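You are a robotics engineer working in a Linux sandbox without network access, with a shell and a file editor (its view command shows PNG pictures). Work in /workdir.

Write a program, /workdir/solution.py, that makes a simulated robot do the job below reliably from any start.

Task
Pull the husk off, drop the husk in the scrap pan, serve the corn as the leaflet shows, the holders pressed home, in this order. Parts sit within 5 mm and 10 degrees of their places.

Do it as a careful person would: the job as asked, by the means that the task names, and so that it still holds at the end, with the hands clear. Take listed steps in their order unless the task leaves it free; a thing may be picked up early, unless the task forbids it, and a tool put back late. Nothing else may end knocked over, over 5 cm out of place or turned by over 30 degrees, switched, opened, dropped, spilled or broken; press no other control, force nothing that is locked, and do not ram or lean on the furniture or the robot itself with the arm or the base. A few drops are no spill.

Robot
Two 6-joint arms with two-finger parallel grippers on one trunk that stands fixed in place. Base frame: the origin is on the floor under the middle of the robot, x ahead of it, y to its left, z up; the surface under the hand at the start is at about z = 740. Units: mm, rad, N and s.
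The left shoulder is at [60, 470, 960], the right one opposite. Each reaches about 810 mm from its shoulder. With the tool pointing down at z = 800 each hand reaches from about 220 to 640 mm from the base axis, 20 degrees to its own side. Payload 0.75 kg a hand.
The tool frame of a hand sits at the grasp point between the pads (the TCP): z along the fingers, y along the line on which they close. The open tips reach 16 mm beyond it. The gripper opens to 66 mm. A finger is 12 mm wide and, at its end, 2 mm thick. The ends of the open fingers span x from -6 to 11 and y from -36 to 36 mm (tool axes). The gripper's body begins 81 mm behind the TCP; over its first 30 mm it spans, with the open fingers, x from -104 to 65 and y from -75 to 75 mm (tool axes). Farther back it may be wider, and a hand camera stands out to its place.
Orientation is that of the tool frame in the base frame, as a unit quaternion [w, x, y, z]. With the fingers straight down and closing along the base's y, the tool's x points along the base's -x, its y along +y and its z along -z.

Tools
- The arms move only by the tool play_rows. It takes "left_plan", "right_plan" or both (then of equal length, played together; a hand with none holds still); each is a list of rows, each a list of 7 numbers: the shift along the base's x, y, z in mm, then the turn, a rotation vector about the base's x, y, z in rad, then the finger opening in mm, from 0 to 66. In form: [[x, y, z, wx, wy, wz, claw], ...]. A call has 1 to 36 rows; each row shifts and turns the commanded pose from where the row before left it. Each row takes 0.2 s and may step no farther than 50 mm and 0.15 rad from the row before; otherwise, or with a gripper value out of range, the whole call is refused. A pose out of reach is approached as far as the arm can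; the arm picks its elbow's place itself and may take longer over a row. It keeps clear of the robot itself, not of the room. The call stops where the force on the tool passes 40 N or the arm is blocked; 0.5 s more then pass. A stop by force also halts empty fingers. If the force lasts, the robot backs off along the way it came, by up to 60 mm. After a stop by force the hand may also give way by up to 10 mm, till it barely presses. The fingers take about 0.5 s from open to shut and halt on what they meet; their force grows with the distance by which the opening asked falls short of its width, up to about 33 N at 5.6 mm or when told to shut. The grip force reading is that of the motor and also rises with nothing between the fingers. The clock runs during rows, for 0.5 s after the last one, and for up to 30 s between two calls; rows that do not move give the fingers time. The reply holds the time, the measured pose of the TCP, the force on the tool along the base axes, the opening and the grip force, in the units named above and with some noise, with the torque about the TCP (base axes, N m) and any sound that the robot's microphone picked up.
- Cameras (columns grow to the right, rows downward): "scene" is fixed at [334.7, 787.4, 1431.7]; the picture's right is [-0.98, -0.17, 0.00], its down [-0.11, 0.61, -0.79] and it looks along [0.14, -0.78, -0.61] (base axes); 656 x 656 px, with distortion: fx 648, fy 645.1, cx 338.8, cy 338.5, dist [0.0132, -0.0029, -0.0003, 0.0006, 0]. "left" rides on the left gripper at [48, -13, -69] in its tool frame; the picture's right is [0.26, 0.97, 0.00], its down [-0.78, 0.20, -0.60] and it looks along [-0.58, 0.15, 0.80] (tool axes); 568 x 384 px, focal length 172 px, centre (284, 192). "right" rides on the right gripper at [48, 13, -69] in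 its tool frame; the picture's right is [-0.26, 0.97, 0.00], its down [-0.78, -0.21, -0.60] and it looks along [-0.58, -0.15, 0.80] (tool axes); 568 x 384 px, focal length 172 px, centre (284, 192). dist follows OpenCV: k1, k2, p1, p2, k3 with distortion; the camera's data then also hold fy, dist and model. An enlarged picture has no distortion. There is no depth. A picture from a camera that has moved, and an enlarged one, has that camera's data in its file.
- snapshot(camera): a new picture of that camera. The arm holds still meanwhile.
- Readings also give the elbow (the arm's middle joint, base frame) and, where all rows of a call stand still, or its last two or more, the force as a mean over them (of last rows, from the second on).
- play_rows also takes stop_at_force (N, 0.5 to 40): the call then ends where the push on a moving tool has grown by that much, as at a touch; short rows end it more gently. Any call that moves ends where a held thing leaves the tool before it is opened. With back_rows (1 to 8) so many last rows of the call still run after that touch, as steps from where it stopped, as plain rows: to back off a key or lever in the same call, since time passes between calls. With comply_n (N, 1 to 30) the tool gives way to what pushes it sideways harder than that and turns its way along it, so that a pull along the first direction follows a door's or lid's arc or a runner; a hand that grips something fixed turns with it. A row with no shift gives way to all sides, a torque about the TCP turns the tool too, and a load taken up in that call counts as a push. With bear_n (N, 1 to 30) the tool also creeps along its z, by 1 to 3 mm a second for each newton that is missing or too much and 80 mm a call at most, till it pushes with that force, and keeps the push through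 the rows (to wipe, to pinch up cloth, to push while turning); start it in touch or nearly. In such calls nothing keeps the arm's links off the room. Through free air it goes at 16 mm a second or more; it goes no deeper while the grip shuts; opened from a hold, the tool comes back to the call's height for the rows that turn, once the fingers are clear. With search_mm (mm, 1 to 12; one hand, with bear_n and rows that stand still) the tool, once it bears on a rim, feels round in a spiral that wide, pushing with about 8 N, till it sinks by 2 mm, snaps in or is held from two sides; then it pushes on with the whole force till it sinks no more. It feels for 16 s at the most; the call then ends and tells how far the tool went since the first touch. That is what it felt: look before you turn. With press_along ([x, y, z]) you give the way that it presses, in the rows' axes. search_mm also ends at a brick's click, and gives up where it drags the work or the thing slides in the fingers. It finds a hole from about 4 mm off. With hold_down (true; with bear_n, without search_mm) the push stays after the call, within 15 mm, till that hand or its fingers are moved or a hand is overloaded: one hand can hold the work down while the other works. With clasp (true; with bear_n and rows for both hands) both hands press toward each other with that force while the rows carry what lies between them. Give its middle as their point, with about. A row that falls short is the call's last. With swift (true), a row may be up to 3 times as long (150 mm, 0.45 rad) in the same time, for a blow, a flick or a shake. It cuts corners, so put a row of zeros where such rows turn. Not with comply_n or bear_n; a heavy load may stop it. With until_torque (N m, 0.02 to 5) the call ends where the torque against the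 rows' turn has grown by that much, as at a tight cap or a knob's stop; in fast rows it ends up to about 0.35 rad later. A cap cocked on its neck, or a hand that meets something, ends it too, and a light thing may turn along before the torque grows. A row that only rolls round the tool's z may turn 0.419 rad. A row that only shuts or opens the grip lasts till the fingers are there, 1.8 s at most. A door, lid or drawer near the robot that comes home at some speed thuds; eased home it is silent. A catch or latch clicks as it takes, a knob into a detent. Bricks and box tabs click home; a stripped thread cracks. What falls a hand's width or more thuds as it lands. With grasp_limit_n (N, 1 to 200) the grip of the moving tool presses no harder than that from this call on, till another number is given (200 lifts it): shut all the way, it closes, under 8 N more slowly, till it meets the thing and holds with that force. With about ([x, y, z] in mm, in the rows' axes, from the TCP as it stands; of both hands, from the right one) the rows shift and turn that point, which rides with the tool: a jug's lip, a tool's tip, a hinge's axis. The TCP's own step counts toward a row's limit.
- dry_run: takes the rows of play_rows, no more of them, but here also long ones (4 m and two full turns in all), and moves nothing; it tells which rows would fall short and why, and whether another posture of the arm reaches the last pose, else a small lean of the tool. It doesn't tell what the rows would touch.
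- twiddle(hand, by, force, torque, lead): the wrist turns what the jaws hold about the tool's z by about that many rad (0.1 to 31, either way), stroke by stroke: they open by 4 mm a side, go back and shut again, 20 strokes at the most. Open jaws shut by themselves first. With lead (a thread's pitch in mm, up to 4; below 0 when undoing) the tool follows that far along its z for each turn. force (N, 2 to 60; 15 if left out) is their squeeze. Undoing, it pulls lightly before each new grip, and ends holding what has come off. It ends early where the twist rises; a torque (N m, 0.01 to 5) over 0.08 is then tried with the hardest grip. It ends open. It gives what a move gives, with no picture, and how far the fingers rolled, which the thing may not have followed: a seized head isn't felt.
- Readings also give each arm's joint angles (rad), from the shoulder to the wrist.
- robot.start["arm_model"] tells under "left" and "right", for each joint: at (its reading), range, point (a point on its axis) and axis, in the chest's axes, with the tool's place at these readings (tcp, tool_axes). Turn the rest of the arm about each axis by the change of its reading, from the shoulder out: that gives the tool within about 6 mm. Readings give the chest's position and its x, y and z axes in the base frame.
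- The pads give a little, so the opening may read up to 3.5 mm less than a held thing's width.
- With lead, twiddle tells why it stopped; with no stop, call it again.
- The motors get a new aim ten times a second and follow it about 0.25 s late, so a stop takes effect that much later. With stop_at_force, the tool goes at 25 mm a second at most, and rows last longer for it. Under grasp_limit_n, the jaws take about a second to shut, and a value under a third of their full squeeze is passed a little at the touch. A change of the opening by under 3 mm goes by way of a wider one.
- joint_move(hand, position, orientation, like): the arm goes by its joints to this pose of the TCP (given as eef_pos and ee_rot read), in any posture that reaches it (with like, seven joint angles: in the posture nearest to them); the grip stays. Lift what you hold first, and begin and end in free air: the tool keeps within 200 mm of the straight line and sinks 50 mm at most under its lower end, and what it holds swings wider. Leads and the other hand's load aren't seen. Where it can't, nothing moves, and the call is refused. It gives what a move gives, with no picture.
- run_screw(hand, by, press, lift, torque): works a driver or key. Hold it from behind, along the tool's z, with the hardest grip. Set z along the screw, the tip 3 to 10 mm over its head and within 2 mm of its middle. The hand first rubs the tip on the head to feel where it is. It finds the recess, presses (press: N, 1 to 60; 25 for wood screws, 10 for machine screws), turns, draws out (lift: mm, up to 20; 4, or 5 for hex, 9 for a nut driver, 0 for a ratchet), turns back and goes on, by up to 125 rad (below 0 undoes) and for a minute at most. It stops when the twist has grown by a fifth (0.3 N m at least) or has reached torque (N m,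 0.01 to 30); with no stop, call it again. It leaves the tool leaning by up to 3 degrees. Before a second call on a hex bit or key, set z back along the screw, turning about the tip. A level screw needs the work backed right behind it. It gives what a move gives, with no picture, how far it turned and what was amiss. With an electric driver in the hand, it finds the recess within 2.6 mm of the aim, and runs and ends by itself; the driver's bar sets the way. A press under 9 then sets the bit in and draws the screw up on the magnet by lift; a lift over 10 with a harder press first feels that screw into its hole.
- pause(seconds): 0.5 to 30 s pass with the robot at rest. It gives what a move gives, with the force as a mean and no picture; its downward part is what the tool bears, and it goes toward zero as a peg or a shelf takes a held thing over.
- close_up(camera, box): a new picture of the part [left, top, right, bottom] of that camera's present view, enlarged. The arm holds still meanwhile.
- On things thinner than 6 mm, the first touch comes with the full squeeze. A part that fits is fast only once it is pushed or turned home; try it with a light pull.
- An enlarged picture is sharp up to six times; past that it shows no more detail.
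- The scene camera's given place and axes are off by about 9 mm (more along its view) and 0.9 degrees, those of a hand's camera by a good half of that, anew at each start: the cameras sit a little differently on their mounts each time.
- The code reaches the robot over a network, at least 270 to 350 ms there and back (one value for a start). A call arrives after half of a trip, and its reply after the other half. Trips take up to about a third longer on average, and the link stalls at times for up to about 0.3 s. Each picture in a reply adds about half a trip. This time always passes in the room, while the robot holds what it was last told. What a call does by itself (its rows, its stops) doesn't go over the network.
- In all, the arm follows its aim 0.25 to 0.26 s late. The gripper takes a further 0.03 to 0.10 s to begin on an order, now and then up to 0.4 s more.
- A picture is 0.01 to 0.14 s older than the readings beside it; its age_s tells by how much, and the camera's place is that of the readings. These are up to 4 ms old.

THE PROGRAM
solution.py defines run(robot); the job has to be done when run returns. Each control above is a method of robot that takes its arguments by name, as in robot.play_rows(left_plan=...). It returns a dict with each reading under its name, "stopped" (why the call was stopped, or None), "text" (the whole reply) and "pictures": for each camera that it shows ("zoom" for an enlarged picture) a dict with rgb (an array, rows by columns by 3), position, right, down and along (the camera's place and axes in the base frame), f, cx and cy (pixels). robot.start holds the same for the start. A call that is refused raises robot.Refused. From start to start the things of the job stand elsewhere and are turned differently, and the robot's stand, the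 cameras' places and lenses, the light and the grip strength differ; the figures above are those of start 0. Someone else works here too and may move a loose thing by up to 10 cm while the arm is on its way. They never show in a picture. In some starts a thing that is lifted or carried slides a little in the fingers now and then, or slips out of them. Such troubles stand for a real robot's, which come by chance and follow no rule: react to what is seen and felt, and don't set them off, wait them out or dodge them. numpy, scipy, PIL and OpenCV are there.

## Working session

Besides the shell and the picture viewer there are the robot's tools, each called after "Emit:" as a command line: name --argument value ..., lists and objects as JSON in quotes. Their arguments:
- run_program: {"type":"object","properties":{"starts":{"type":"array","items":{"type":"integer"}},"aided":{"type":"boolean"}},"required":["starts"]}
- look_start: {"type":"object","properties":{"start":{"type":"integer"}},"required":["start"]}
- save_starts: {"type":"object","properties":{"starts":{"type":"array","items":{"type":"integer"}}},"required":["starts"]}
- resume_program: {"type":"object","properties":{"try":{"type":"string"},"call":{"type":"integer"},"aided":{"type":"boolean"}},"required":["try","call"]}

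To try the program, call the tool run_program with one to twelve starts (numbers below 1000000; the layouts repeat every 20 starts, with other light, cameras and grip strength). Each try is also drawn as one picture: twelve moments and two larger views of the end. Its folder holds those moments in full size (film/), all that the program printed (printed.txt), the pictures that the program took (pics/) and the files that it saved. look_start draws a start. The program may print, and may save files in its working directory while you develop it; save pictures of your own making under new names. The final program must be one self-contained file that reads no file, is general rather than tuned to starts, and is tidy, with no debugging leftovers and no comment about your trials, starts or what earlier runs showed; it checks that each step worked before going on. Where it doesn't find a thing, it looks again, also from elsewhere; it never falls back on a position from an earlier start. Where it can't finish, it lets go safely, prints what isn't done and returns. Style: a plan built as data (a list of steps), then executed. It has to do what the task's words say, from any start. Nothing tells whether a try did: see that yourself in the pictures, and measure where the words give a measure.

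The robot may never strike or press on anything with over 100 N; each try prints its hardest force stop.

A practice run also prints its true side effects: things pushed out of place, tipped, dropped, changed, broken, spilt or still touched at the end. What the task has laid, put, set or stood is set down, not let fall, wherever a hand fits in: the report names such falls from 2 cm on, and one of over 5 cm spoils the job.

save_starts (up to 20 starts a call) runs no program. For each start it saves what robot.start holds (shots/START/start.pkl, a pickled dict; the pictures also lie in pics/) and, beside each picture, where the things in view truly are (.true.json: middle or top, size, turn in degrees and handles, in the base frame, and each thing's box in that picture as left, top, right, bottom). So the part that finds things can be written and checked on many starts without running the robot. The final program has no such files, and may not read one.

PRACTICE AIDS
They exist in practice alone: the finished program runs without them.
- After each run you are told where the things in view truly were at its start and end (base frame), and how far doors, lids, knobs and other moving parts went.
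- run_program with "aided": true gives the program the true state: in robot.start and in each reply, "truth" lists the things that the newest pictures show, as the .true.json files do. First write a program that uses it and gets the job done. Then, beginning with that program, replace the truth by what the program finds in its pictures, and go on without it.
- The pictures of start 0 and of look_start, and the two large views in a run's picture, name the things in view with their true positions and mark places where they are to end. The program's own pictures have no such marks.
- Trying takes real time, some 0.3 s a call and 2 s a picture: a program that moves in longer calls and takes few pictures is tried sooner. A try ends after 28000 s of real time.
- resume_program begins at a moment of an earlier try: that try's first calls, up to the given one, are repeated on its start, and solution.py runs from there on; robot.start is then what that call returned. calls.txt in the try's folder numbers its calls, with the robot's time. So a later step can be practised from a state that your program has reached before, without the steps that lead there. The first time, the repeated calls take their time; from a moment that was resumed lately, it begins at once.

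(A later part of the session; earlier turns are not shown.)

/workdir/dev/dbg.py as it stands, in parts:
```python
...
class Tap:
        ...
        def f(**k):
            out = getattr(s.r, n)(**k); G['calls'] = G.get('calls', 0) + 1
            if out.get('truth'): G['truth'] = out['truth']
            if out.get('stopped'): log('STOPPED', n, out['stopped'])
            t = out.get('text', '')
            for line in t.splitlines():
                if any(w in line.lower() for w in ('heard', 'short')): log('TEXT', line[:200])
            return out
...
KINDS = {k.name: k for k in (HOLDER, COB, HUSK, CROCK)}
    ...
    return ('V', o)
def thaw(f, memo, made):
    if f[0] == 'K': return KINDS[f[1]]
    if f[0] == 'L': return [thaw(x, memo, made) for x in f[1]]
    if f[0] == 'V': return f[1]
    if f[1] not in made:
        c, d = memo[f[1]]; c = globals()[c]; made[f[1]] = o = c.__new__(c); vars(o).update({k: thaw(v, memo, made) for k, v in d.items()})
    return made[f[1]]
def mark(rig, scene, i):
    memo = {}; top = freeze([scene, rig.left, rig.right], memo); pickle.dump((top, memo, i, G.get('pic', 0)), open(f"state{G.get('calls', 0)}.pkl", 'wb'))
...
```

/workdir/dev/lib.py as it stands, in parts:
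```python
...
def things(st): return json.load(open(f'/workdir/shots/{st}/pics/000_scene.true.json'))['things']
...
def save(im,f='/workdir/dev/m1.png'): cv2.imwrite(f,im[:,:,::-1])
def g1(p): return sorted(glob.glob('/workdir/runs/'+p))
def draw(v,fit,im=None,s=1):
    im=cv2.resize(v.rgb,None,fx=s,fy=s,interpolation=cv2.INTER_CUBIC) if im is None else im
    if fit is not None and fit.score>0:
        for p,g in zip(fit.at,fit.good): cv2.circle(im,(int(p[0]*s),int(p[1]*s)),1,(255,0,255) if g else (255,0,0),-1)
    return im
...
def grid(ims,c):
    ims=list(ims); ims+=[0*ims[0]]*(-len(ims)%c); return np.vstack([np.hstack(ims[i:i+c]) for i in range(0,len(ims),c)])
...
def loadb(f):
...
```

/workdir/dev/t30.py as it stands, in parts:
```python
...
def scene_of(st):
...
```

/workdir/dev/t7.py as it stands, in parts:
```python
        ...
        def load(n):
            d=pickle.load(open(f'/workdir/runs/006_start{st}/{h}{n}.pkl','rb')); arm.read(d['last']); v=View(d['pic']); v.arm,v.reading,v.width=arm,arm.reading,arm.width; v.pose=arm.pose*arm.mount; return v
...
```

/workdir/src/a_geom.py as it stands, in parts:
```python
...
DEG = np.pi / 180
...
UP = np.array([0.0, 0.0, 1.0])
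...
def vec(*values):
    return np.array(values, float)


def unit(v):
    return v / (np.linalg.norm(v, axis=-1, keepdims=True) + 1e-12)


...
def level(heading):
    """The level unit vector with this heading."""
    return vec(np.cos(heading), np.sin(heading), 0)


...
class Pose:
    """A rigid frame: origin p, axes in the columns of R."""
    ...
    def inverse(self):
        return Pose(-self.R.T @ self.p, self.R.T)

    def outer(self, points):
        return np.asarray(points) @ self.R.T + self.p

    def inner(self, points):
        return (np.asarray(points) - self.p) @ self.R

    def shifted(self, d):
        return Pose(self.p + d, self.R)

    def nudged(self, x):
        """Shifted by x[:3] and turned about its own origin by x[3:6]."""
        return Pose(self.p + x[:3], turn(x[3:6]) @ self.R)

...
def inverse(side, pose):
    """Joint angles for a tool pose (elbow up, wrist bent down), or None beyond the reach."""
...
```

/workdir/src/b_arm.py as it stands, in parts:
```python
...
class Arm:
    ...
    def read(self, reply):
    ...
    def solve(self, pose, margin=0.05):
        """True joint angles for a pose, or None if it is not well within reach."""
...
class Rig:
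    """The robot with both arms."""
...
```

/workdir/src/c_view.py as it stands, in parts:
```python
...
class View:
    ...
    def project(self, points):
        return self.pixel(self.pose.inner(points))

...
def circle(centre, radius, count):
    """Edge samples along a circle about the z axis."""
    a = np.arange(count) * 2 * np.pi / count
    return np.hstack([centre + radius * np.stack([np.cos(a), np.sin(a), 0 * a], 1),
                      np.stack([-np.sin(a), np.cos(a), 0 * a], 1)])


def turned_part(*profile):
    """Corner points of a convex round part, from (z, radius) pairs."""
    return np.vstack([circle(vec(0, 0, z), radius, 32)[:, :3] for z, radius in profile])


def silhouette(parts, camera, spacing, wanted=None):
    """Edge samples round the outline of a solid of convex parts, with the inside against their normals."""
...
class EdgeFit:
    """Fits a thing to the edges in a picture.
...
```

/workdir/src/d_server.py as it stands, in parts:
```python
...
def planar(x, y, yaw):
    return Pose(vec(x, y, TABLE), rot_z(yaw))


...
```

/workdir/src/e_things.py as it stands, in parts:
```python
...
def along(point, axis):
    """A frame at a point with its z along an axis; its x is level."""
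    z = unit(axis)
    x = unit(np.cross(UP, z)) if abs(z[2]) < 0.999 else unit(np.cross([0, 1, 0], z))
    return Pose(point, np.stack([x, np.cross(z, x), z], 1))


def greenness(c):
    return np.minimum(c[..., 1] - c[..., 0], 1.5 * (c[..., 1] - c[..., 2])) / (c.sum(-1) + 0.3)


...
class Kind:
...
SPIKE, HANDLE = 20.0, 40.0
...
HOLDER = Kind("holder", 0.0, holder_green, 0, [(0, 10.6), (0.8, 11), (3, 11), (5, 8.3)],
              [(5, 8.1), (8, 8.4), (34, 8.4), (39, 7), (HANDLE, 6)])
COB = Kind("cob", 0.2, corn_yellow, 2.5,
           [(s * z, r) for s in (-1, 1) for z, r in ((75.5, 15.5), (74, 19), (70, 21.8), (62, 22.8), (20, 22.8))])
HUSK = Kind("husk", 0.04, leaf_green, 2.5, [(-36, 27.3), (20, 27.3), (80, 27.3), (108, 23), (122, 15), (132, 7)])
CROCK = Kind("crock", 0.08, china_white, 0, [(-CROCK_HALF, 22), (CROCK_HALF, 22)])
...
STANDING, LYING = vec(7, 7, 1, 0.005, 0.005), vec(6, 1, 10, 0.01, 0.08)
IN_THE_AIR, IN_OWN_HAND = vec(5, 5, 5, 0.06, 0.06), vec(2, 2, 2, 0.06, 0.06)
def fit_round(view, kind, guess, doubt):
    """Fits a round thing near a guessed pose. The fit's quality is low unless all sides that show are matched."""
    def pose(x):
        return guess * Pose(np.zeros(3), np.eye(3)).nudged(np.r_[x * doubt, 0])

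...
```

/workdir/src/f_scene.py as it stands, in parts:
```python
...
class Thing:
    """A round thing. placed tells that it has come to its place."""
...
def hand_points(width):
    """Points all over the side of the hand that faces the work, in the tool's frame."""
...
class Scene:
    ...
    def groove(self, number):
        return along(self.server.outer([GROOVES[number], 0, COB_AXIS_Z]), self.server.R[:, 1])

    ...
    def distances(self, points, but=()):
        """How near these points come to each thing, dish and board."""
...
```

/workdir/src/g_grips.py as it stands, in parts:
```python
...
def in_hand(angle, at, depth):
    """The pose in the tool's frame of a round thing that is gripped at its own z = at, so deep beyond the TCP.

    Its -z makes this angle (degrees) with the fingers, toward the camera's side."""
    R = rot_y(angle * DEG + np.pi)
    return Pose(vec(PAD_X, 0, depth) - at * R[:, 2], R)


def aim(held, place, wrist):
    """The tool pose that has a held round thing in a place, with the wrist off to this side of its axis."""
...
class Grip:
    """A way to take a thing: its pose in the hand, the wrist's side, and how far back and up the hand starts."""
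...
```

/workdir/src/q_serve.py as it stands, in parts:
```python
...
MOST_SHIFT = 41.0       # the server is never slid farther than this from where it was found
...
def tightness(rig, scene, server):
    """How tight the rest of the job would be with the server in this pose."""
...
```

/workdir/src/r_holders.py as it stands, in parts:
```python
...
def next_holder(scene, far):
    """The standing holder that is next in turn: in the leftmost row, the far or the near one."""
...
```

View /workdir/dev/m1.png

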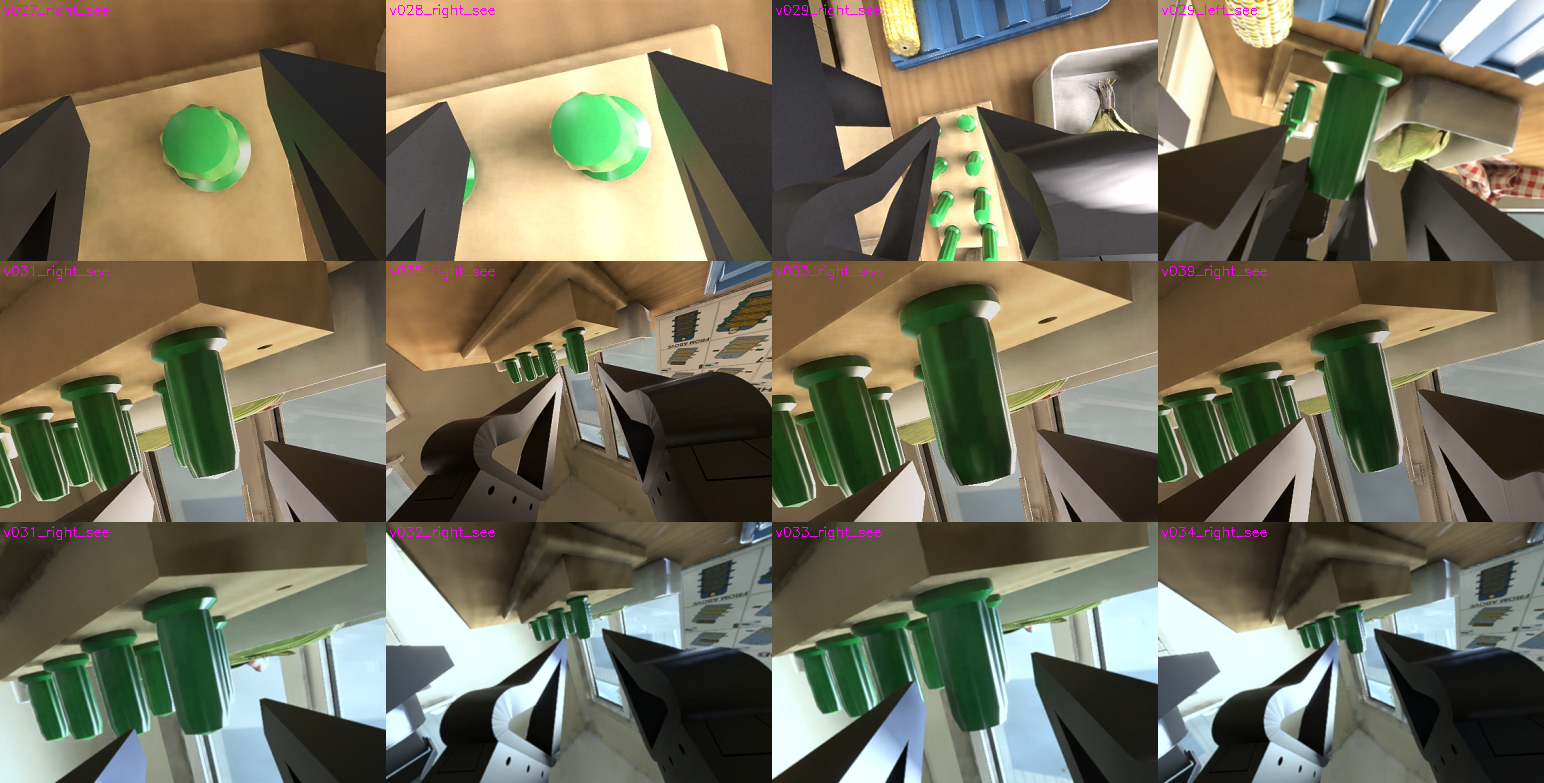

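View /workdir/dev/m2.png

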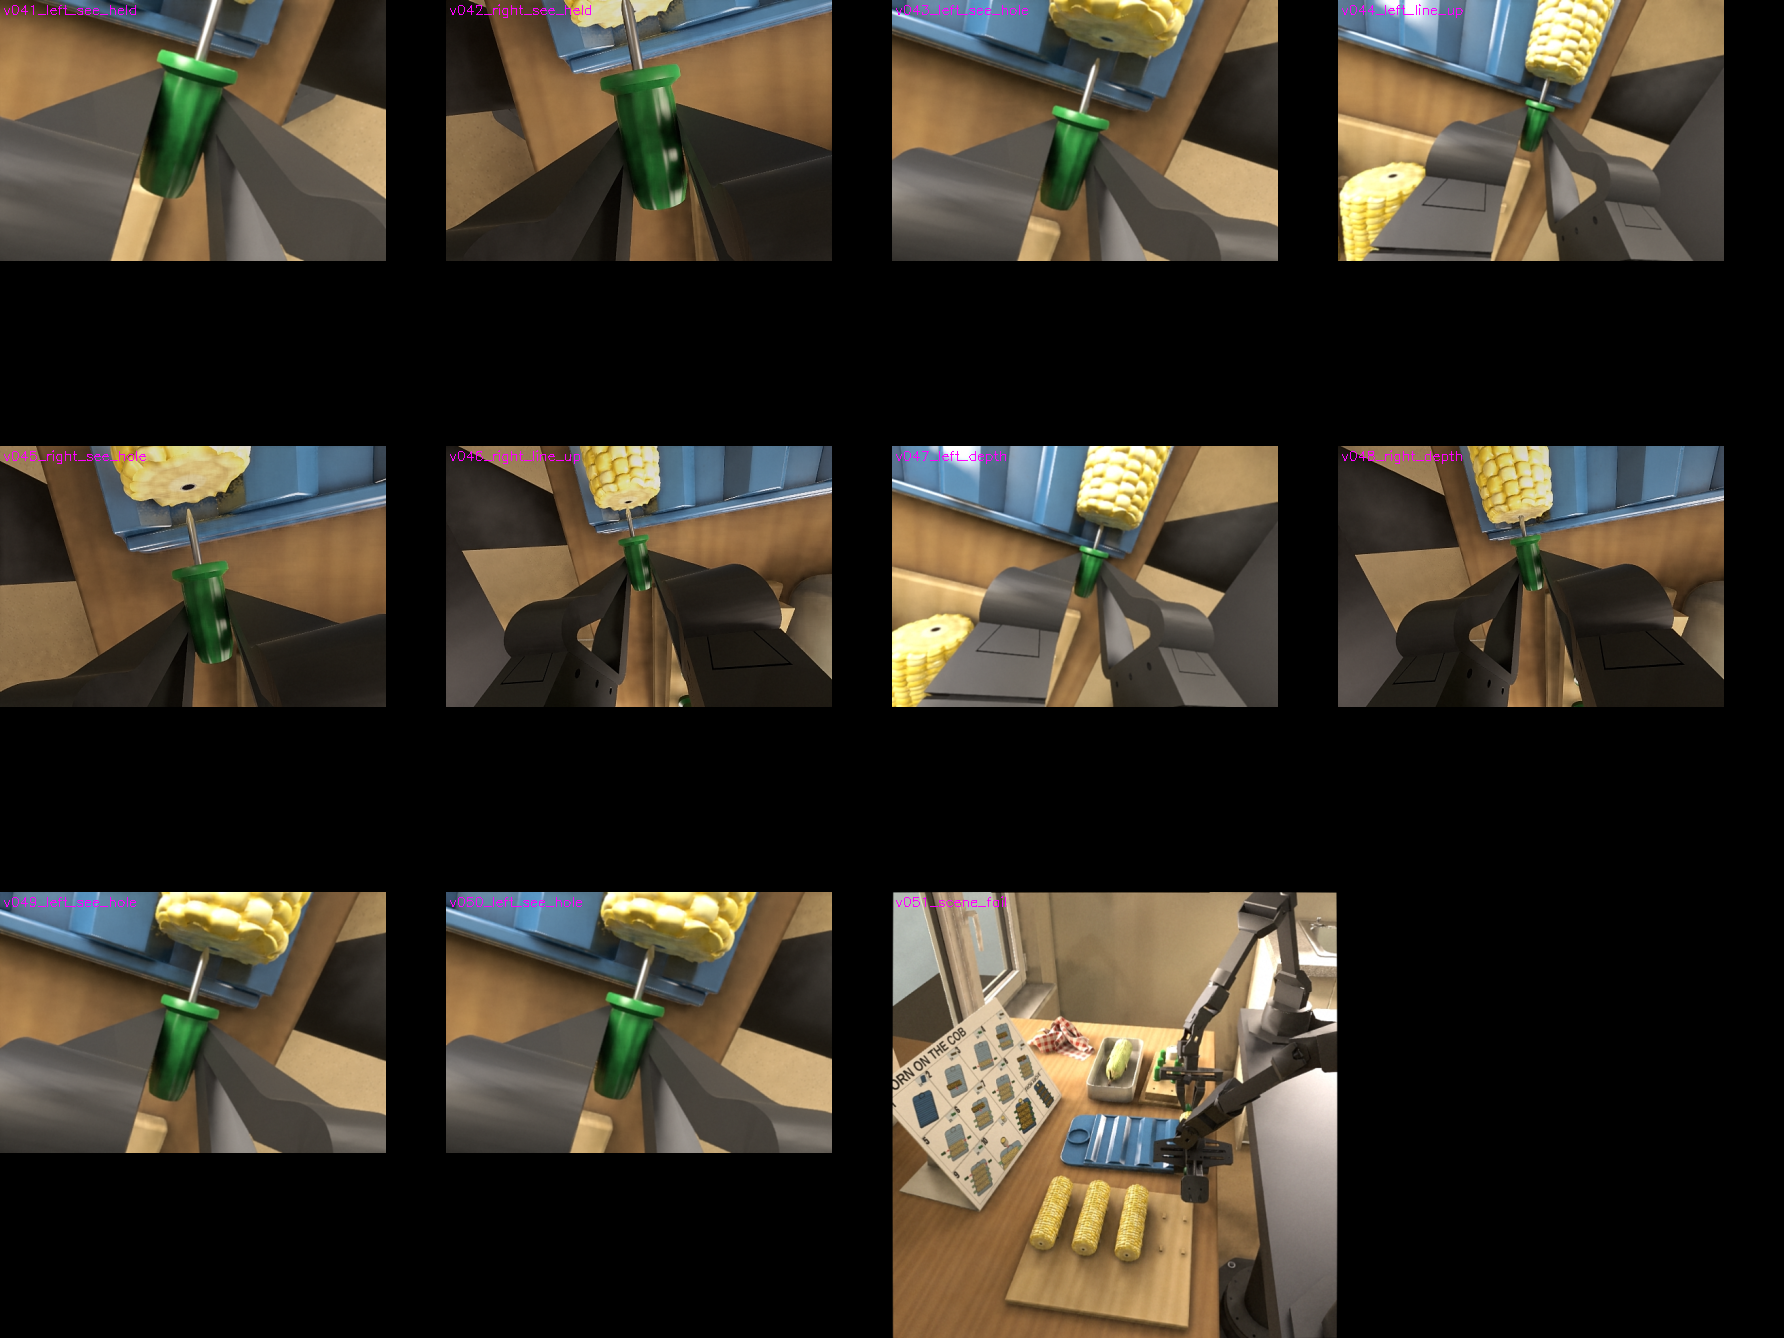

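```bash
cd /workdir/dev; cat >> lib.py <<'E'
_src=open('/workdir/dev/dbg.py').read(); KINDS={k.name:k for k in (HOLDER,COB,HUSK,CROCK)}
exec(_src[_src.index('def thaw'):_src.index('def mark')])
def state(run,call=None):
    fs=sorted(glob.glob(f'/workdir/runs/{run}/state*.pkl'),key=lambda f:int(f.split('state')[-1][:-4]))
    top,memo,i,_=pickle.load(open(fs[-1] if call is None else f'/workdir/runs/{run}/state{call}.pkl','rb')); scene,L,R=thaw(top,memo,{})
    rig=Rig.__new__(Rig); rig.left,rig.right,rig.arms=L,R,(L,R); return rig,scene
E
cat > t34.py <<'E'
exec(open('lib.py').read())
np.set_printoptions(precision=0)
for s in (0,1,2,11):
    rig,scene=state(f'018_start{s}'); R=rig.right
    print('start',s)
    for n in range(4):
        scene.things.remove(next_holder(scene,True)); h=next_holder(scene,False); o=''
        for g in [Grip(in_hand(68,21,7),-level(a*DEG),30,5) for a in range(-95,6,10)]:
            poses=[g.pose(h.pose,a) for a in (0,.5,1)]
            if any(R.solve(p) is None for p in poses): o+='  reach'; continue
            d=scene.distances(np.vstack([p.outer(hand_points(32)) for p in poses]),[h]); o+=f' {d.min():3.0f}@{d.argmin():<2d}'
        print(h.pose.p,o); scene.things.remove(h)
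        if n<3: scene.things.append(Thing(COB,scene.groove(n+1)))
        gr=scene.groove(n)
        for w in (-1,1): scene.things.append(Thing(HOLDER,along(gr.p+w*75*gr.R[:,2],w*gr.R[:,2]))); scene.things[-1].placed=True
E
python3 t34.py
```

```text
start 0
[ 366. -182.  776.]   reach  reach  -8@14  -9@14 -12@14  -6@14  10@14  13@3   reach  reach  reach
[ 362. -228.  776.]   reach  -1@14   2@14   0@14  -2@14   9@14  12@6   11@6   reach  reach  reach
[ 359. -272.  776.]   -5@3   -5@3   -5@3   -3@3   12@3   13@3   13@3   13@3   reach  reach  reach
[ 356. -318.  776.]   -5@3   -5@3   -5@3   -2@3   12@3   13@3   13@3   reach  reach  reach  reach
start 1
[ 338. -187.  776.]   reach  -3@14  -3@14  -2@14  13@3   13@7   reach  reach  reach  reach  reach
[ 335. -231.  776.]   10@14   9@14   9@14  10@14  13@3   13@3   reach  reach  reach  reach  reach
[ 333. -277.  776.]   -5@3   -5@3   -5@3   -4@3   11@3   13@3   reach  reach  reach  reach  reach
[ 332. -323.  776.]   -5@3   -5@3   -5@3   -5@3   10@3   13@3   reach  reach  reach  reach  reach
start 2
[ 342. -166.  776.]   reach  reach -15@14 -14@14 -11@14  -4@14  reach  reach  reach  reach  reach
[ 344. -213.  776.]   reach  -2@14  -2@14  -0@14   1@14  13@14  reach  reach  reach  reach  reach
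[ 344. -260.  776.]   -5@3   -5@3   -5@3   -5@3    5@3   13@3   reach  reach  reach  reach  reach
[ 348. -303.  776.]   -5@3   -5@3   -5@3   -5@3    3@3   13@3   13@3   reach  reach  reach  reach
start 11
[ 336. -188.  776.]   reach -12@14 -10@14 -10@14 -11@14   5@14  reach  reach  reach  reach  reach
[ 336. -231.  776.]   -1@14  -1@14  -1@14  -0@14   0@14  13@3   reach  reach  reach  reach  reach
[ 338. -278.  776.]   -5@3   -5@3   -5@3   -5@3    5@3   13@3   reach  reach  reach  reach  reach
[ 340. -324.  776.]   -5@3   -5@3   -5@3   -5@3    4@3   13@3   reach  reach  reach  reach  reach
```

```bash
cd /workdir/dev; head -30 t31.py | cut -c1-220; ls ../shots | tr '\n' ' '
```

```text
__name__='x'
exec(open('t30.py').read())
class R_: arms=(L,Rr); left=L; right=Rr
for st in range(20):
    sc=scene_of(st); home=sc.server; t=time.time()
    shifts = sorted((vec(x, y, 0) for x in (0, -12, -24) for y in range(0, 45, 5)), key=np.linalg.norm)
    goal = min((home.shifted(home.R @ shift) for shift in shifts if np.linalg.norm(shift) < MOST_SHIFT), key=lambda pose: tightness(R_, sc, pose) + 0.5 * np.linalg.norm(pose.p - home.p))
    o=f'{st} {home.inner(goal.p).round()} {tightness(R_,sc,home):.0f} {tightness(R_,sc,goal):.0f} {time.time()-t:.1f}s'
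    sc.server=goal; sc.things=[]; Y=goal.R[:,1]
    for k in range(4):
        sc.things.append(Thing(COB,sc.groove(k)))
        for s in (-1,1): sc.things.append(Thing(HOLDER,along(sc.groove(k).p+s*75*Y,s*Y)))
    t=time.time(); sp=relay_spot(R_,sc,CROCK,Rr,lambda a,p: crock_grips(a,p.p,30))
    print(o,[round(min(999,choose_setting(sc,a,CROCK,crock_grips(a,sc.ring().p),sc.ring())[1])) for a in (L,Rr)],sp and sp.p,f'{time.time()-t:.1f}s')
0 1 10 11 12 13 14 15 16 17 18 19 2 3 4 5 6 7 8 9 
```

```bash
cd /workdir/dev; sed -n 1,22p t30.py | cut -c1-200; cat > t35.py <<'E'
__name__='x'
exec(open('t30.py').read())
class R_: arms=(L,Rr); left=L; right=Rr
def room(sc,arm,poses,w,but=(),cargo=np.zeros((0,3))):
    if any(arm.solve(p) is None for p in poses): return -99
    return sc.distances(np.vstack([p.outer(np.vstack([hand_points(w),cargo])) for p in poses]),but).min()
for st in range(20):
    sc=scene_of(st); home=sc.server
    shifts = sorted((vec(x, y, 0) for x in (0, -12, -24) for y in range(0, 45, 5)), key=np.linalg.norm)
    goal = min((home.shifted(home.R @ shift) for shift in shifts if np.linalg.norm(shift) < MOST_SHIFT), key=lambda pose: tightness(R_, sc, pose) + 0.5 * np.linalg.norm(pose.p - home.p))
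    sc.server=goal; sc.things=[t for t in sc.things if t.kind is HOLDER]; o=f'{st:2d} {home.inner(goal.p)[1]:3.0f}'
    for n in range(4):
        sc.things.append(Thing(COB,sc.groove(n))); sc.things[-1].placed=True; gr=sc.groove(n)
        sc.things.remove(next_holder(sc,True)); h=next_holder(sc,False); o+=' |'
        res=[]
        for ang in (68,64):
            res.append(max((room(sc,Rr,[g.pose(h.pose,a) for a in (0,.5,1)],32,[h]),a) for a in range(-70,1,5) for g in [Grip(in_hand(ang,21,7),-level(a*DEG),10,30)]))
        sc.things.remove(h)
        for ang,r in zip((68,64),res):
            held=in_hand(ang,21,7); out=-gr.R[:,2]; pose=aim(held,along(gr.p+100*out,out),UP)
            sv=sc.server; sc.server=planar(0,0,0); pr=room(sc,Rr,[pose],26,[sc.things[-1]]); sc.server=sv
            o+=f' {r[0]:3.0f}@{r[1]:3d} p{pr:2.0f}'
        for w in (-1,1): sc.things.append(Thing(HOLDER,along(gr.p+w*75*gr.R[:,2],w*gr.R[:,2]))); sc.things[-1].placed=True
    print(o)
E
python3 t35.py
```

```text
exec(open('lib.py').read())
def fake(side):
    a=Arm.__new__(Arm); a.side=side; a.offset=np.zeros(6); a.thing=None; return a
L,Rr=fake('left'),fake('right')
def scene_of(st):
    T=things(st); sc=Scene(); g=lambda n:[t for t in T if t['name']==n]
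    s=g('corn server')[0]; sc.server=planar(*s['centre'][:2],(s['yaw']+90)*DEG)
    p=[t for t in T if t['name'].startswith('scrap')][0]; sc.pan=planar(*p.get('centre',p.get('top'))[:2],p['yaw']*DEG)
    hs=[Thing(HOLDER,along(np.array(t['centre'])-10*UP,UP)) for t in g('corn holder')]
    sc.block=row_frame(hs,90*DEG)*Pose(np.zeros(3),rot_z(-90*DEG)) if len(hs)==8 else None
    cs=sorted(g('trimmed cob'),key=lambda t:t['centre'][0]); cobs=[Thing(COB,along(np.array(t['centre']),UP)) for t in cs[1:]]
    row=row_frame(cobs,0); sc.board=row.shifted(row.R@vec(-39,48,0))
    for c in cobs: c.pose=along(c.pose.p,row.R[:,1])
    sc.things=hs+cobs+[Thing(HUSK,along(np.array(cs[0]['centre']),row.R[:,1]))]
    return sc
if __name__=='__main__':
  for st in range(20):
    try: sc=scene_of(st)
    except Exception as e: print(st,repr(e)); continue
    husk=sc.loose(HUSK)[0]; o=f'{st} n{len(sc.loose(HOLDER))} y{husk.pose.p[1]:.0f} '
    for slide in range(0,100,10):
        P=husk.pose.shifted(-slide*husk.axis); G_=lying_grips(P,(228,222,217),-55,back=45,up=0)
 0  30 |  13@-25 p11  12@-25 p 1 |  13@-25 p12  12@-20 p 2 |  13@-30 p 5  12@-30 p 2 |  13@-30 p 5  12@-20 p 2
 1  10 |  13@-40 p11  12@-20 p 1 |  13@-40 p20  12@-25 p20 |  13@-40 p 9  12@-25 p 7 |  13@-40 p 7  12@-25 p 5
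 2   0 |   5@-40 p11  12@-20 p 1 |  13@-40 p11  12@-20 p 1 |  13@-40 p 5  12@-20 p 3 |  13@-40 p 5  12@-20 p 3
 3  -0 |  13@-25 p20  12@-20 p20 |  13@-30 p20  12@-30 p20 |  13@-30 p18  12@-20 p15 |  13@-30 p 7  12@-25 p 4
 4  20 |  11@-40 p 8  12@-20 p 1 |  13@-40 p11  12@-20 p 1 |  13@-40 p 7  12@-20 p 5 |  13@-40 p10  12@-25 p 7
 5  15 |  13@-40 p14  12@-25 p 4 |  13@-40 p17  12@-20 p 7 |  13@-35 p 7  12@-20 p 4 |  13@-35 p 9  12@-20 p 6
 6   0 |  13@-25 p12  12@-25 p 2 |  13@-30 p19  12@-30 p10 |  13@-35 p11  12@-25 p 8 |  13@-40 p12  12@-25 p 9
 7   0 |  13@-35 p 5  12@-20 p 1 |  13@-40 p 6  12@-25 p 4 |  13@-40 p 6  12@-25 p 3 |  13@-40 p-99  12@-25 p11
 8  10 |  13@-30 p20  12@-30 p20 |  13@-35 p20  12@-30 p17 |  13@-40 p17  12@-30 p14 |  13@-45 p 7  12@-30 p 4
 9  25 |  13@-40 p13  12@-20 p 5 |  13@-40 p20  12@-20 p20 |  13@-40 p15  12@-20 p12 |  13@-40 p 6  12@-25 p 4
10  10 |  13@-35 p13  12@-20 p 5 |  13@-35 p20  12@-20 p13 |  13@-40 p 5  12@-20 p 2 |  13@-40 p 5  12@-25 p 2
11  35 |  13@-40 p13  12@-20 p 6 |  13@-35 p14  12@-20 p 5 |  13@-35 p 6  12@-15 p 4 |  13@-35 p 6  12@-25 p 3
12  10 |  13@-30 p13  12@-30 p 5 |  13@-30 p20  12@-25 p14 |  13@-30 p 5  12@-25 p 2 |  13@-35 p 5  12@-20 p 3
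13  35 |  13@-40 p13  12@-25 p 7 |  13@-40 p18  12@-25 p 8 |  13@-40 p 8  12@-25 p 6 |  13@-40 p 6  12@-25 p 3
14  20 |  13@-35 p14  12@-20 p 7 |  13@-35 p17  12@-20 p 7 |  13@-40 p 7  12@-20 p 4 |  13@-40 p 4  12@-25 p 2
15  35 |  13@-40 p11  12@-20 p 4 |  13@-40 p20  12@-20 p12 |  13@-40 p 6  12@-20 p 3 |  13@-40 p 3  12@-25 p 1
16   5 |  13@-40 p11  12@-20 p 1 |  13@-35 p20  12@-20 p16 |  13@-35 p13  12@-20 p10 |  13@-35 p13  12@-25 p10
17  35 |  13@-40 p13  12@-20 p 7 |  13@-40 p18  12@-20 p 9 |  13@-40 p 5  12@-20 p 2 |  13@-40 p 5  12@-25 p 3
18  40 |  13@-40 p11  12@-20 p 4 |  13@-40 p20  12@-25 p13 |  13@-40 p10  12@-25 p 7 |  13@-40 p 6  12@-25 p 4
19  30 |  13@-35 p20  12@-20 p18 |  13@-35 p20  12@-20 p17 |  13@-35 p10  12@-25 p 7 |  13@-35 p 5  12@-25 p 3
```

```bash
cd /workdir/dev; cat > t36.py <<'E'
exec(open('lib.py').read())
np.set_printoptions(precision=1)
for f in g1(sys.argv[1]):
    v=loadb(f); o=f.split('/')[-1][:22].ljust(23)
    if not v.arm or not v.arm.held: continue
    P=v.arm.pose*v.arm.held; mid=P.outer([0,0,10])
    T=[t for t in v.truth if t['name']=='corn holder']; t=min(T,key=lambda t:np.linalg.norm(t['centre']-mid))
    C=min([t for t in v.truth if t['name']=='trimmed cob'] or [dict(centre=np.zeros(3))],key=lambda t:np.linalg.norm(t['centre']-mid))
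    print(o,'est',mid,'axis',(P.R[:,2]/DEG).round(1)[[0,2]],'true-est',t['centre']-mid,'cob',np.array(C['centre']),'held',v.arm.held.p, {k:x for k,x in t.items() if k not in('name','centre','box','box_px')} if 'see_held' in f else '')
E
python3 t36.py '018_start0/v0[45]*.png'
```

```text
v041_left_see_held.png  est [312.2 104.3 803.8] axis [-2.7 -0.1] true-est [-2.2 -1.3  1.2] cob [315.  -5. 770.] held [15.6  0.  10.2] {'size': [22.0, 22.0, 60.0], 'yaw': 21.0, 'tilt': 90, 'foot_top_z': [794.0, 817.0]}
v042_right_see_held.pn  est [ 324.6 -113.8  803. ] axis [ 2.4 -0.1] true-est [-1.6 -1.2  4. ] cob [315.  -5. 770.] held [21.4  0.  14.8] {'size': [22.0, 22.0, 60.0], 'yaw': 179.0, 'tilt': 91, 'foot_top_z': [791.0, 823.0]}
v043_left_see_hole.png  est [312.5 107.6 770.7] axis [-2.9  0. ] true-est [-2.5 -1.6 -1.7] cob [315.  -5. 770.] held [17.2 -0.   6.9] 
v044_left_line_up.png   est [315.4 101.6 775.6] axis [-3.2 -0.3] true-est [-2.4 -0.6 -2.6] cob [315.  -5. 770.] held [17.5 -0.1  6.4] 
v045_right_see_hole.pn  est [ 321.3 -116.4  769.8] axis [2.8 0. ] true-est [-2.3 -0.6 -1.8] cob [315.  -5. 770.] held [22.9  0.9  9.1] 
v046_right_line_up.png  est [ 322.3 -113.3  772.2] axis [3.6 0.6] true-est [-2.3 -0.7  0.8] cob [315.  -5. 770.] held [22.2  0.8 11. ] 
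v047_left_depth.png     est [312.1  97.2 770.7] axis [-3.2  0.4] true-est [-3.1 -1.2 -2.7] cob [314.  -9. 771.] held [17.5 -0.1  6.4] 
v048_right_depth.png    est [ 322.4 -107.2  770.9] axis [3.5 0.6] true-est [-1.4  0.2  0.1] cob [314.  -9. 771.] held [22.2  0.8 11. ] 
v049_left_see_hole.png  est [312.8 103.2 771.6] axis [-3.1  0.4] true-est [-2.8 -1.2 -2.6] cob [313.  -3. 771.] held [17.5 -0.1  6.4] 
v050_left_see_hole.png  est [312.9 103.3 772.5] axis [-3.3 -0.3] true-est [-2.9 -1.3 -3.5] cob [313.  -2. 771.] held [17.9 -0.3  5.5] 
```

```bash
cd /workdir/dev; cat > t37.py <<'E'
exec(open('lib.py').read())
ims=[]
for n in (41,43,42,45):
    v=loadb(g1(f'018_start0/v0{n}*.png')[0]); P=v.arm.pose*v.arm.held
    fit=fit_round(v,HOLDER,P,IN_OWN_HAND); s=3
    im=cv2.resize((np.clip(v.image,0,1)*255).astype(np.uint8),None,fx=s,fy=s,interpolation=cv2.INTER_CUBIC); im=draw(v,fit,im,s)
    for p in v.project(fit.pose.outer(fit.points)): cv2.circle(im,(int(p[0]*s),int(p[1]*s)),1,(0,0,255),-1)
    p=v.project(fit.pose.outer([0,0,-20])); cv2.circle(im,(int(p[0]*s),int(p[1]*s)),3,(255,0,0),1)
    c=v.project(fit.pose.outer([0,0,12]))*s; x0=int(c[0]-210); ims.append(im[:1000,x0:x0+420]); print(v.f,np.linalg.norm(P.p-v.pose.p))
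save(np.hstack(ims))
E
python3 t37.py
```

```text
488.2 96.42973649500412
345.0 92.88354961320171
445.8 95.36522488968467
313.9 89.3899033797085
```

View /workdir/dev/m1.png

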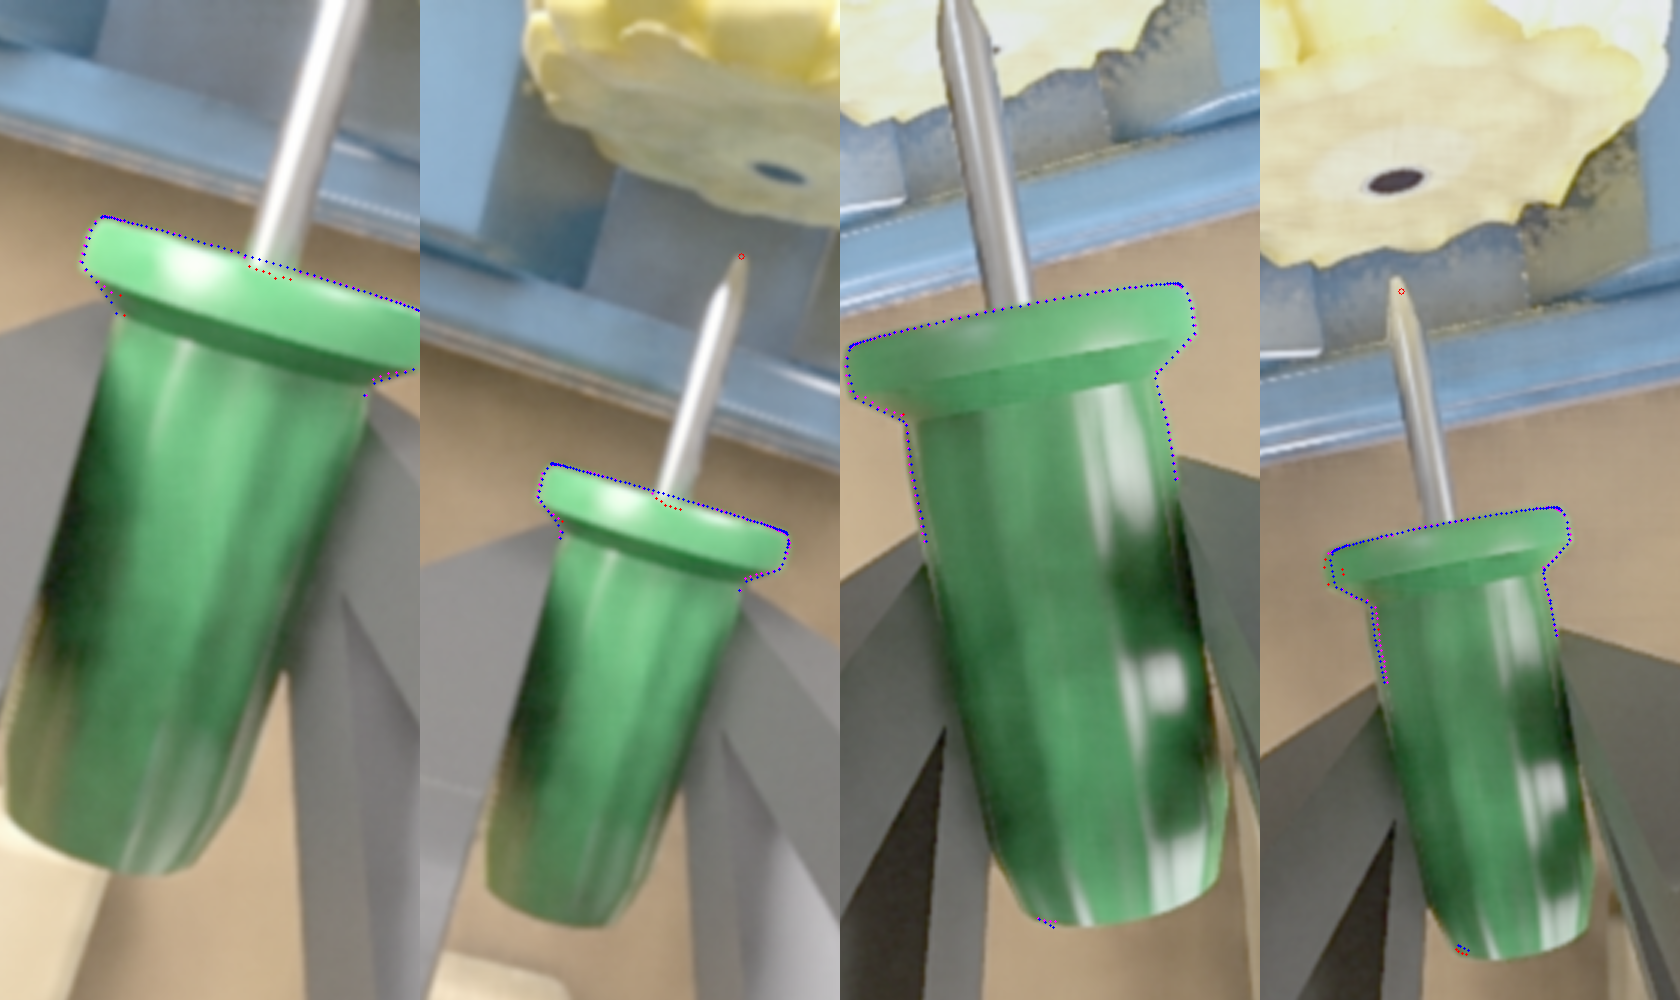

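```bash
cd /workdir/dev; cat > t38.py <<'E'
exec(open('lib.py').read())
np.set_printoptions(precision=1)
PIN = [turned_part((-SPIKE, 0.35), (-SPIKE + 4, 1.55), (-2, 1.55))]
def any_step(profile):
    return np.linalg.norm(profile[:, 2:] - profile[:, :-2], axis=-1)
def green_step(profile):
    green = np.pad(greenness(profile), ((0, 0), (2, 2)), "edge")
    return any_step(profile) * (green[:, :-6] - green[:, 6:] > 0.03)
def fit_spike(view, guess, spike=True, doubt=vec(2,2,2,.03,.03)):
    def pose(x): return guess * Pose(np.zeros(3), np.eye(3)).nudged(np.r_[x * doubt, 0])
    def ends(eye):
        e = silhouette(HOLDER.parts, eye, 0.4)
        return e[((e[:, 2] < 4.5) & (np.abs(np.cross(unit(eye.p*[1,1,0]), e[:, :3])[:,2]) > 3)) | (e[:, 2] > 37.5)]
    def pin(eye):
        e = silhouette(PIN, eye, 0.4); return e[e[:, 2] < -3]
    fit = EdgeFit(view, lambda x: pose(x).inverse() * view.pose, np.zeros(5), [(ends, green_step)] + [(pin, any_step)]*spike, (2, 1.2, 0.7, 0.6), noise=1)
    fit.pose = pose(fit.x); return fit
if __name__=='__main__':
  ims=[]
  for f in g1(sys.argv[1]):
    if not ('see_held' in f or 'see_hole' in f): continue
    v=loadb(f); P=v.arm.pose*v.arm.held
    if v.d['arms'][v.arm.side].get('kind')!='holder': continue
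    f0=fit_round(v,HOLDER,P,IN_OWN_HAND); o=f.split('/')[-1][:12]
    t=min([t for t in v.truth if t['name']=='corn holder'],key=lambda t:np.linalg.norm(t['centre']-P.outer([0,0,10])))
    for fit in (f0,fit_spike(v,f0.pose,False),fit_spike(v,f0.pose)):
        h=v.arm.pose.inverse()*fit.pose; o+=f" | {fit.share:.2f} tip{h.outer([0,0,-20])} tilt{np.arctan2(-h.R[0,2],-h.R[2,2])/DEG:.1f} dz{t['centre'][2]-fit.pose.outer([0,0,10])[2]:.1f}"
    print(o,t['tilt'])
    s=2.2*400/v.f
    im=cv2.resize((np.clip(v.image,0,1)*255).astype(np.uint8),None,fx=s,fy=s,interpolation=cv2.INTER_CUBIC); im=draw(v,fit,im,s)
    for p in v.project(fit.pose.outer(fit.points)): cv2.circle(im,(int(p[0]*s),int(p[1]*s)),0,(0,0,255),-1)
    c=v.project(fit.pose.outer([0,0,10]))*s; ims.append(cv2.getRectSubPix(im,(300,680),(float(c[0]),float(c[1]))))
  save(grid(ims[:12],6))
E
python3 t38.py '018_start0/v0[45]*.png'
```

```text
v041_left_se | 0.87 tip[36.   0.4 13.8] tilt70.1 dz-2.4 | 0.79 tip[35.1  1.1 16.2] tilt68.9 dz-0.4 | 0.76 tip[35.1  1.1 16.3] tilt68.9 dz-0.3 90
v042_right_s | 0.92 tip[41.6  2.  16.1] tilt69.5 dz-1.6 | 0.78 tip[41.5  2.  16.7] tilt69.6 dz-0.9 | 0.76 tip[41.6  1.9 16.4] tilt69.9 dz-1.0 91
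v043_left_se | 0.88 tip[36.3  0.2 13.2] tilt70.0 dz-2.3 | 0.78 tip[35.   1.2 16.4] tilt68.8 dz0.5 | 0.71 tip[35.   1.  16.5] tilt68.7 dz0.5 89
v045_right_s | 0.85 tip[40.9  1.8 18.1] tilt69.0 dz0.2 | 0.82 tip[41.1  1.8 17.5] tilt68.9 dz-0.6 | 0.80 tip[41.2  1.3 17.4] tilt69.0 dz-0.6 90
v049_left_se | 0.86 tip[36.7  0.  12.1] tilt70.6 dz-3.5 | 0.76 tip[35.3  1.  15.6] tilt69.2 dz-0.5 | 0.71 tip[35.3  0.8 15.6] tilt69.2 dz-0.5 89
v050_left_se | 0.87 tip[36.7 -0.1 12.5] tilt70.2 dz-3.4 | 0.78 tip[35.2  0.9 16. ] tilt68.8 dz-0.3 | 0.70 tip[35.4  0.8 15.6] tilt69.4 dz-0.4 89
```

View /workdir/dev/m1.png

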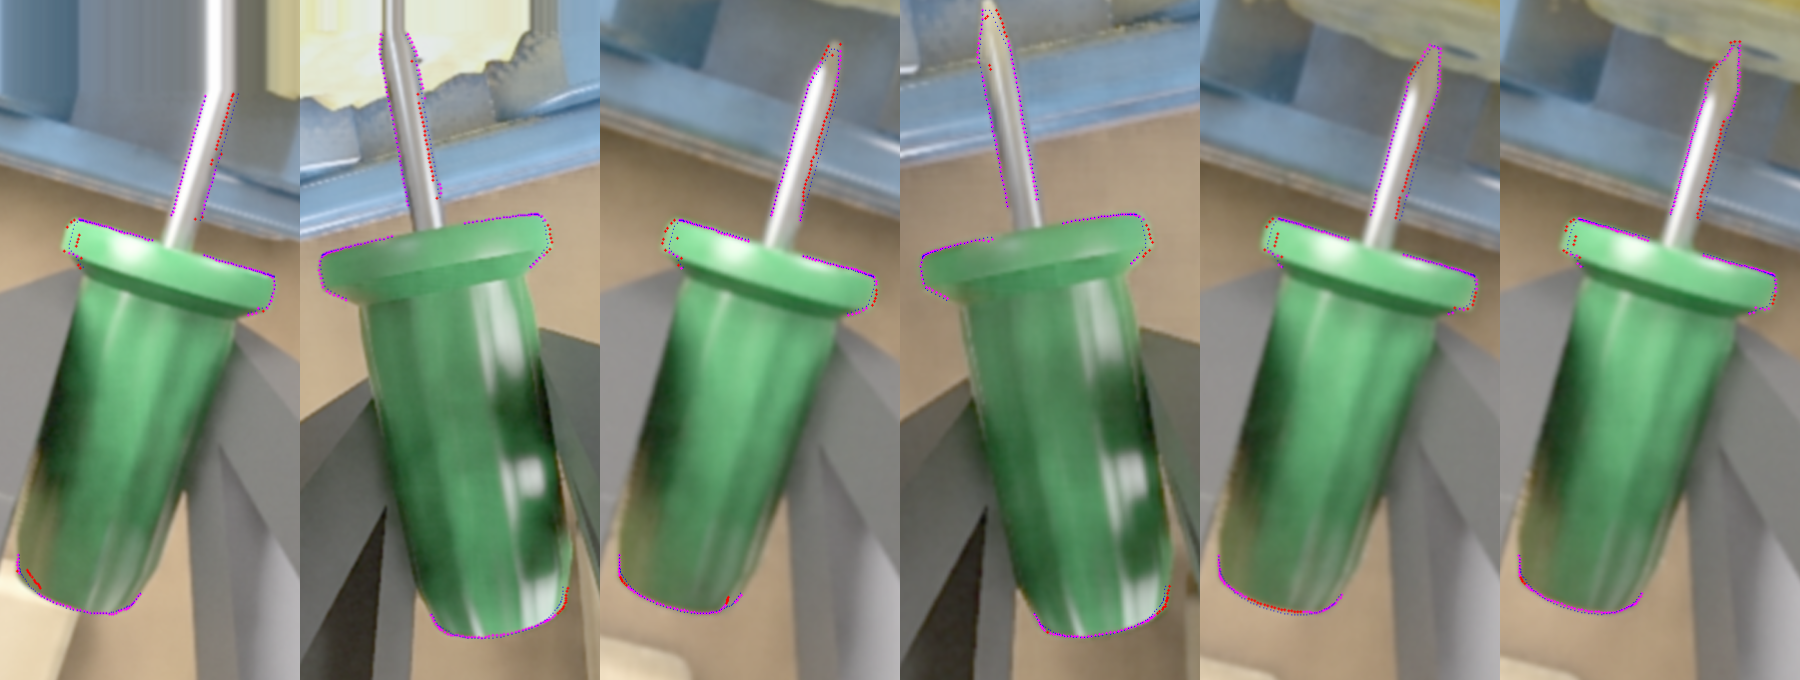

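```bash
cd /workdir/dev; cat > t39.py <<'E'
exec(open('lib.py').read())
np.set_printoptions(precision=1)
ims=[]
for s,n in ((0,23),(1,24),(2,21),(11,23)):
    for k in range(4):
        f=g1(f'018_start{s}/v0{n+k}*.png')[0]; v=loadb(f)
        S=[t for t in v.truth if t['name']=='corn server']
        if k==1:
            fit=fit_round(v,COB,v.arm.pose*v.arm.held,IN_OWN_HAND); ims.append(draw(v,fit)[:,150:420])
        elif k in(0,3):
            c=[Pose(p,R) for nm,p,R,_ in v.d['things'] if nm=='cob']; P=min(c,key=lambda P:np.linalg.norm(P.p-v.arm.pose.p)); fit=fit_round(v,COB,P,LYING)
            if k==0: ims.append(draw(v,fit)[:,150:420])
        else: continue
        t=min([t for t in v.truth if t['name']=='trimmed cob'],key=lambda t:np.linalg.norm(t['centre']-fit.pose.p))
        print(s,k,'true-est',t['centre']-fit.pose.p,'server true-est',S and S[0]['centre']-v.server.p, 'held',(v.arm.pose.inverse()*fit.pose).p)
save(grid(ims,4))
E
python3 t39.py
```

```text
0 0 true-est [-3.8 -2.3 -5. ] server true-est [-2.5  0.1  9. ] held [-25.   -2.8  57.8]
0 1 true-est [-2.8 -1.9 -4.5] server true-est [-2.5  0.1  9. ] held [ 1.7 -0.7  7.4]
0 3 true-est [-2.4 -0.5 -1.8] server true-est [-4.8 -1.1  9. ] held [-31.5  -2.8  67.5]
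1 0 true-est [ 5.5  0.9 -4.7] server true-est [4.4 1.3 9. ] held [-29.1  -0.2  57.4]
1 1 true-est [ 2.  -0.8 -4.1] server true-est [4.4 1.3 9. ] held [ 2.4 -1.3  7.4]
1 3 true-est [ 2.7 -1.7 -1.5] server true-est [-0.3  1.4  9. ] held [-31.1  -2.8  65.4]
2 0 true-est [ 3.5 -5.  -5.1] server true-est [-1.1 -8.4  9. ] held [-26.6  -8.   58.9]
2 1 true-est [-2.8 -6.5 -4.6] server true-est [-1.1 -8.4  9. ] held [ 2.1 -0.9  6.9]
2 3 true-est [-1.8 -4.6 -1.5] server true-est [-4.7 -8.7  9. ] held [-25.7   0.   66.3]
11 0 true-est [-5.9  1.4 -5.3] server true-est [-0.4  5.1  9. ] held [-27.6  -4.5  59.1]
11 1 true-est [-0.5  1.3 -4.4] server true-est [-0.4  5.1  9. ] held [ 1.5 -1.4  7.9]
11 3 true-est [-1.4  4.8 -1.5] server true-est [-2.9  5.4  9. ] held [-28.2  -2.3  67.8]
```

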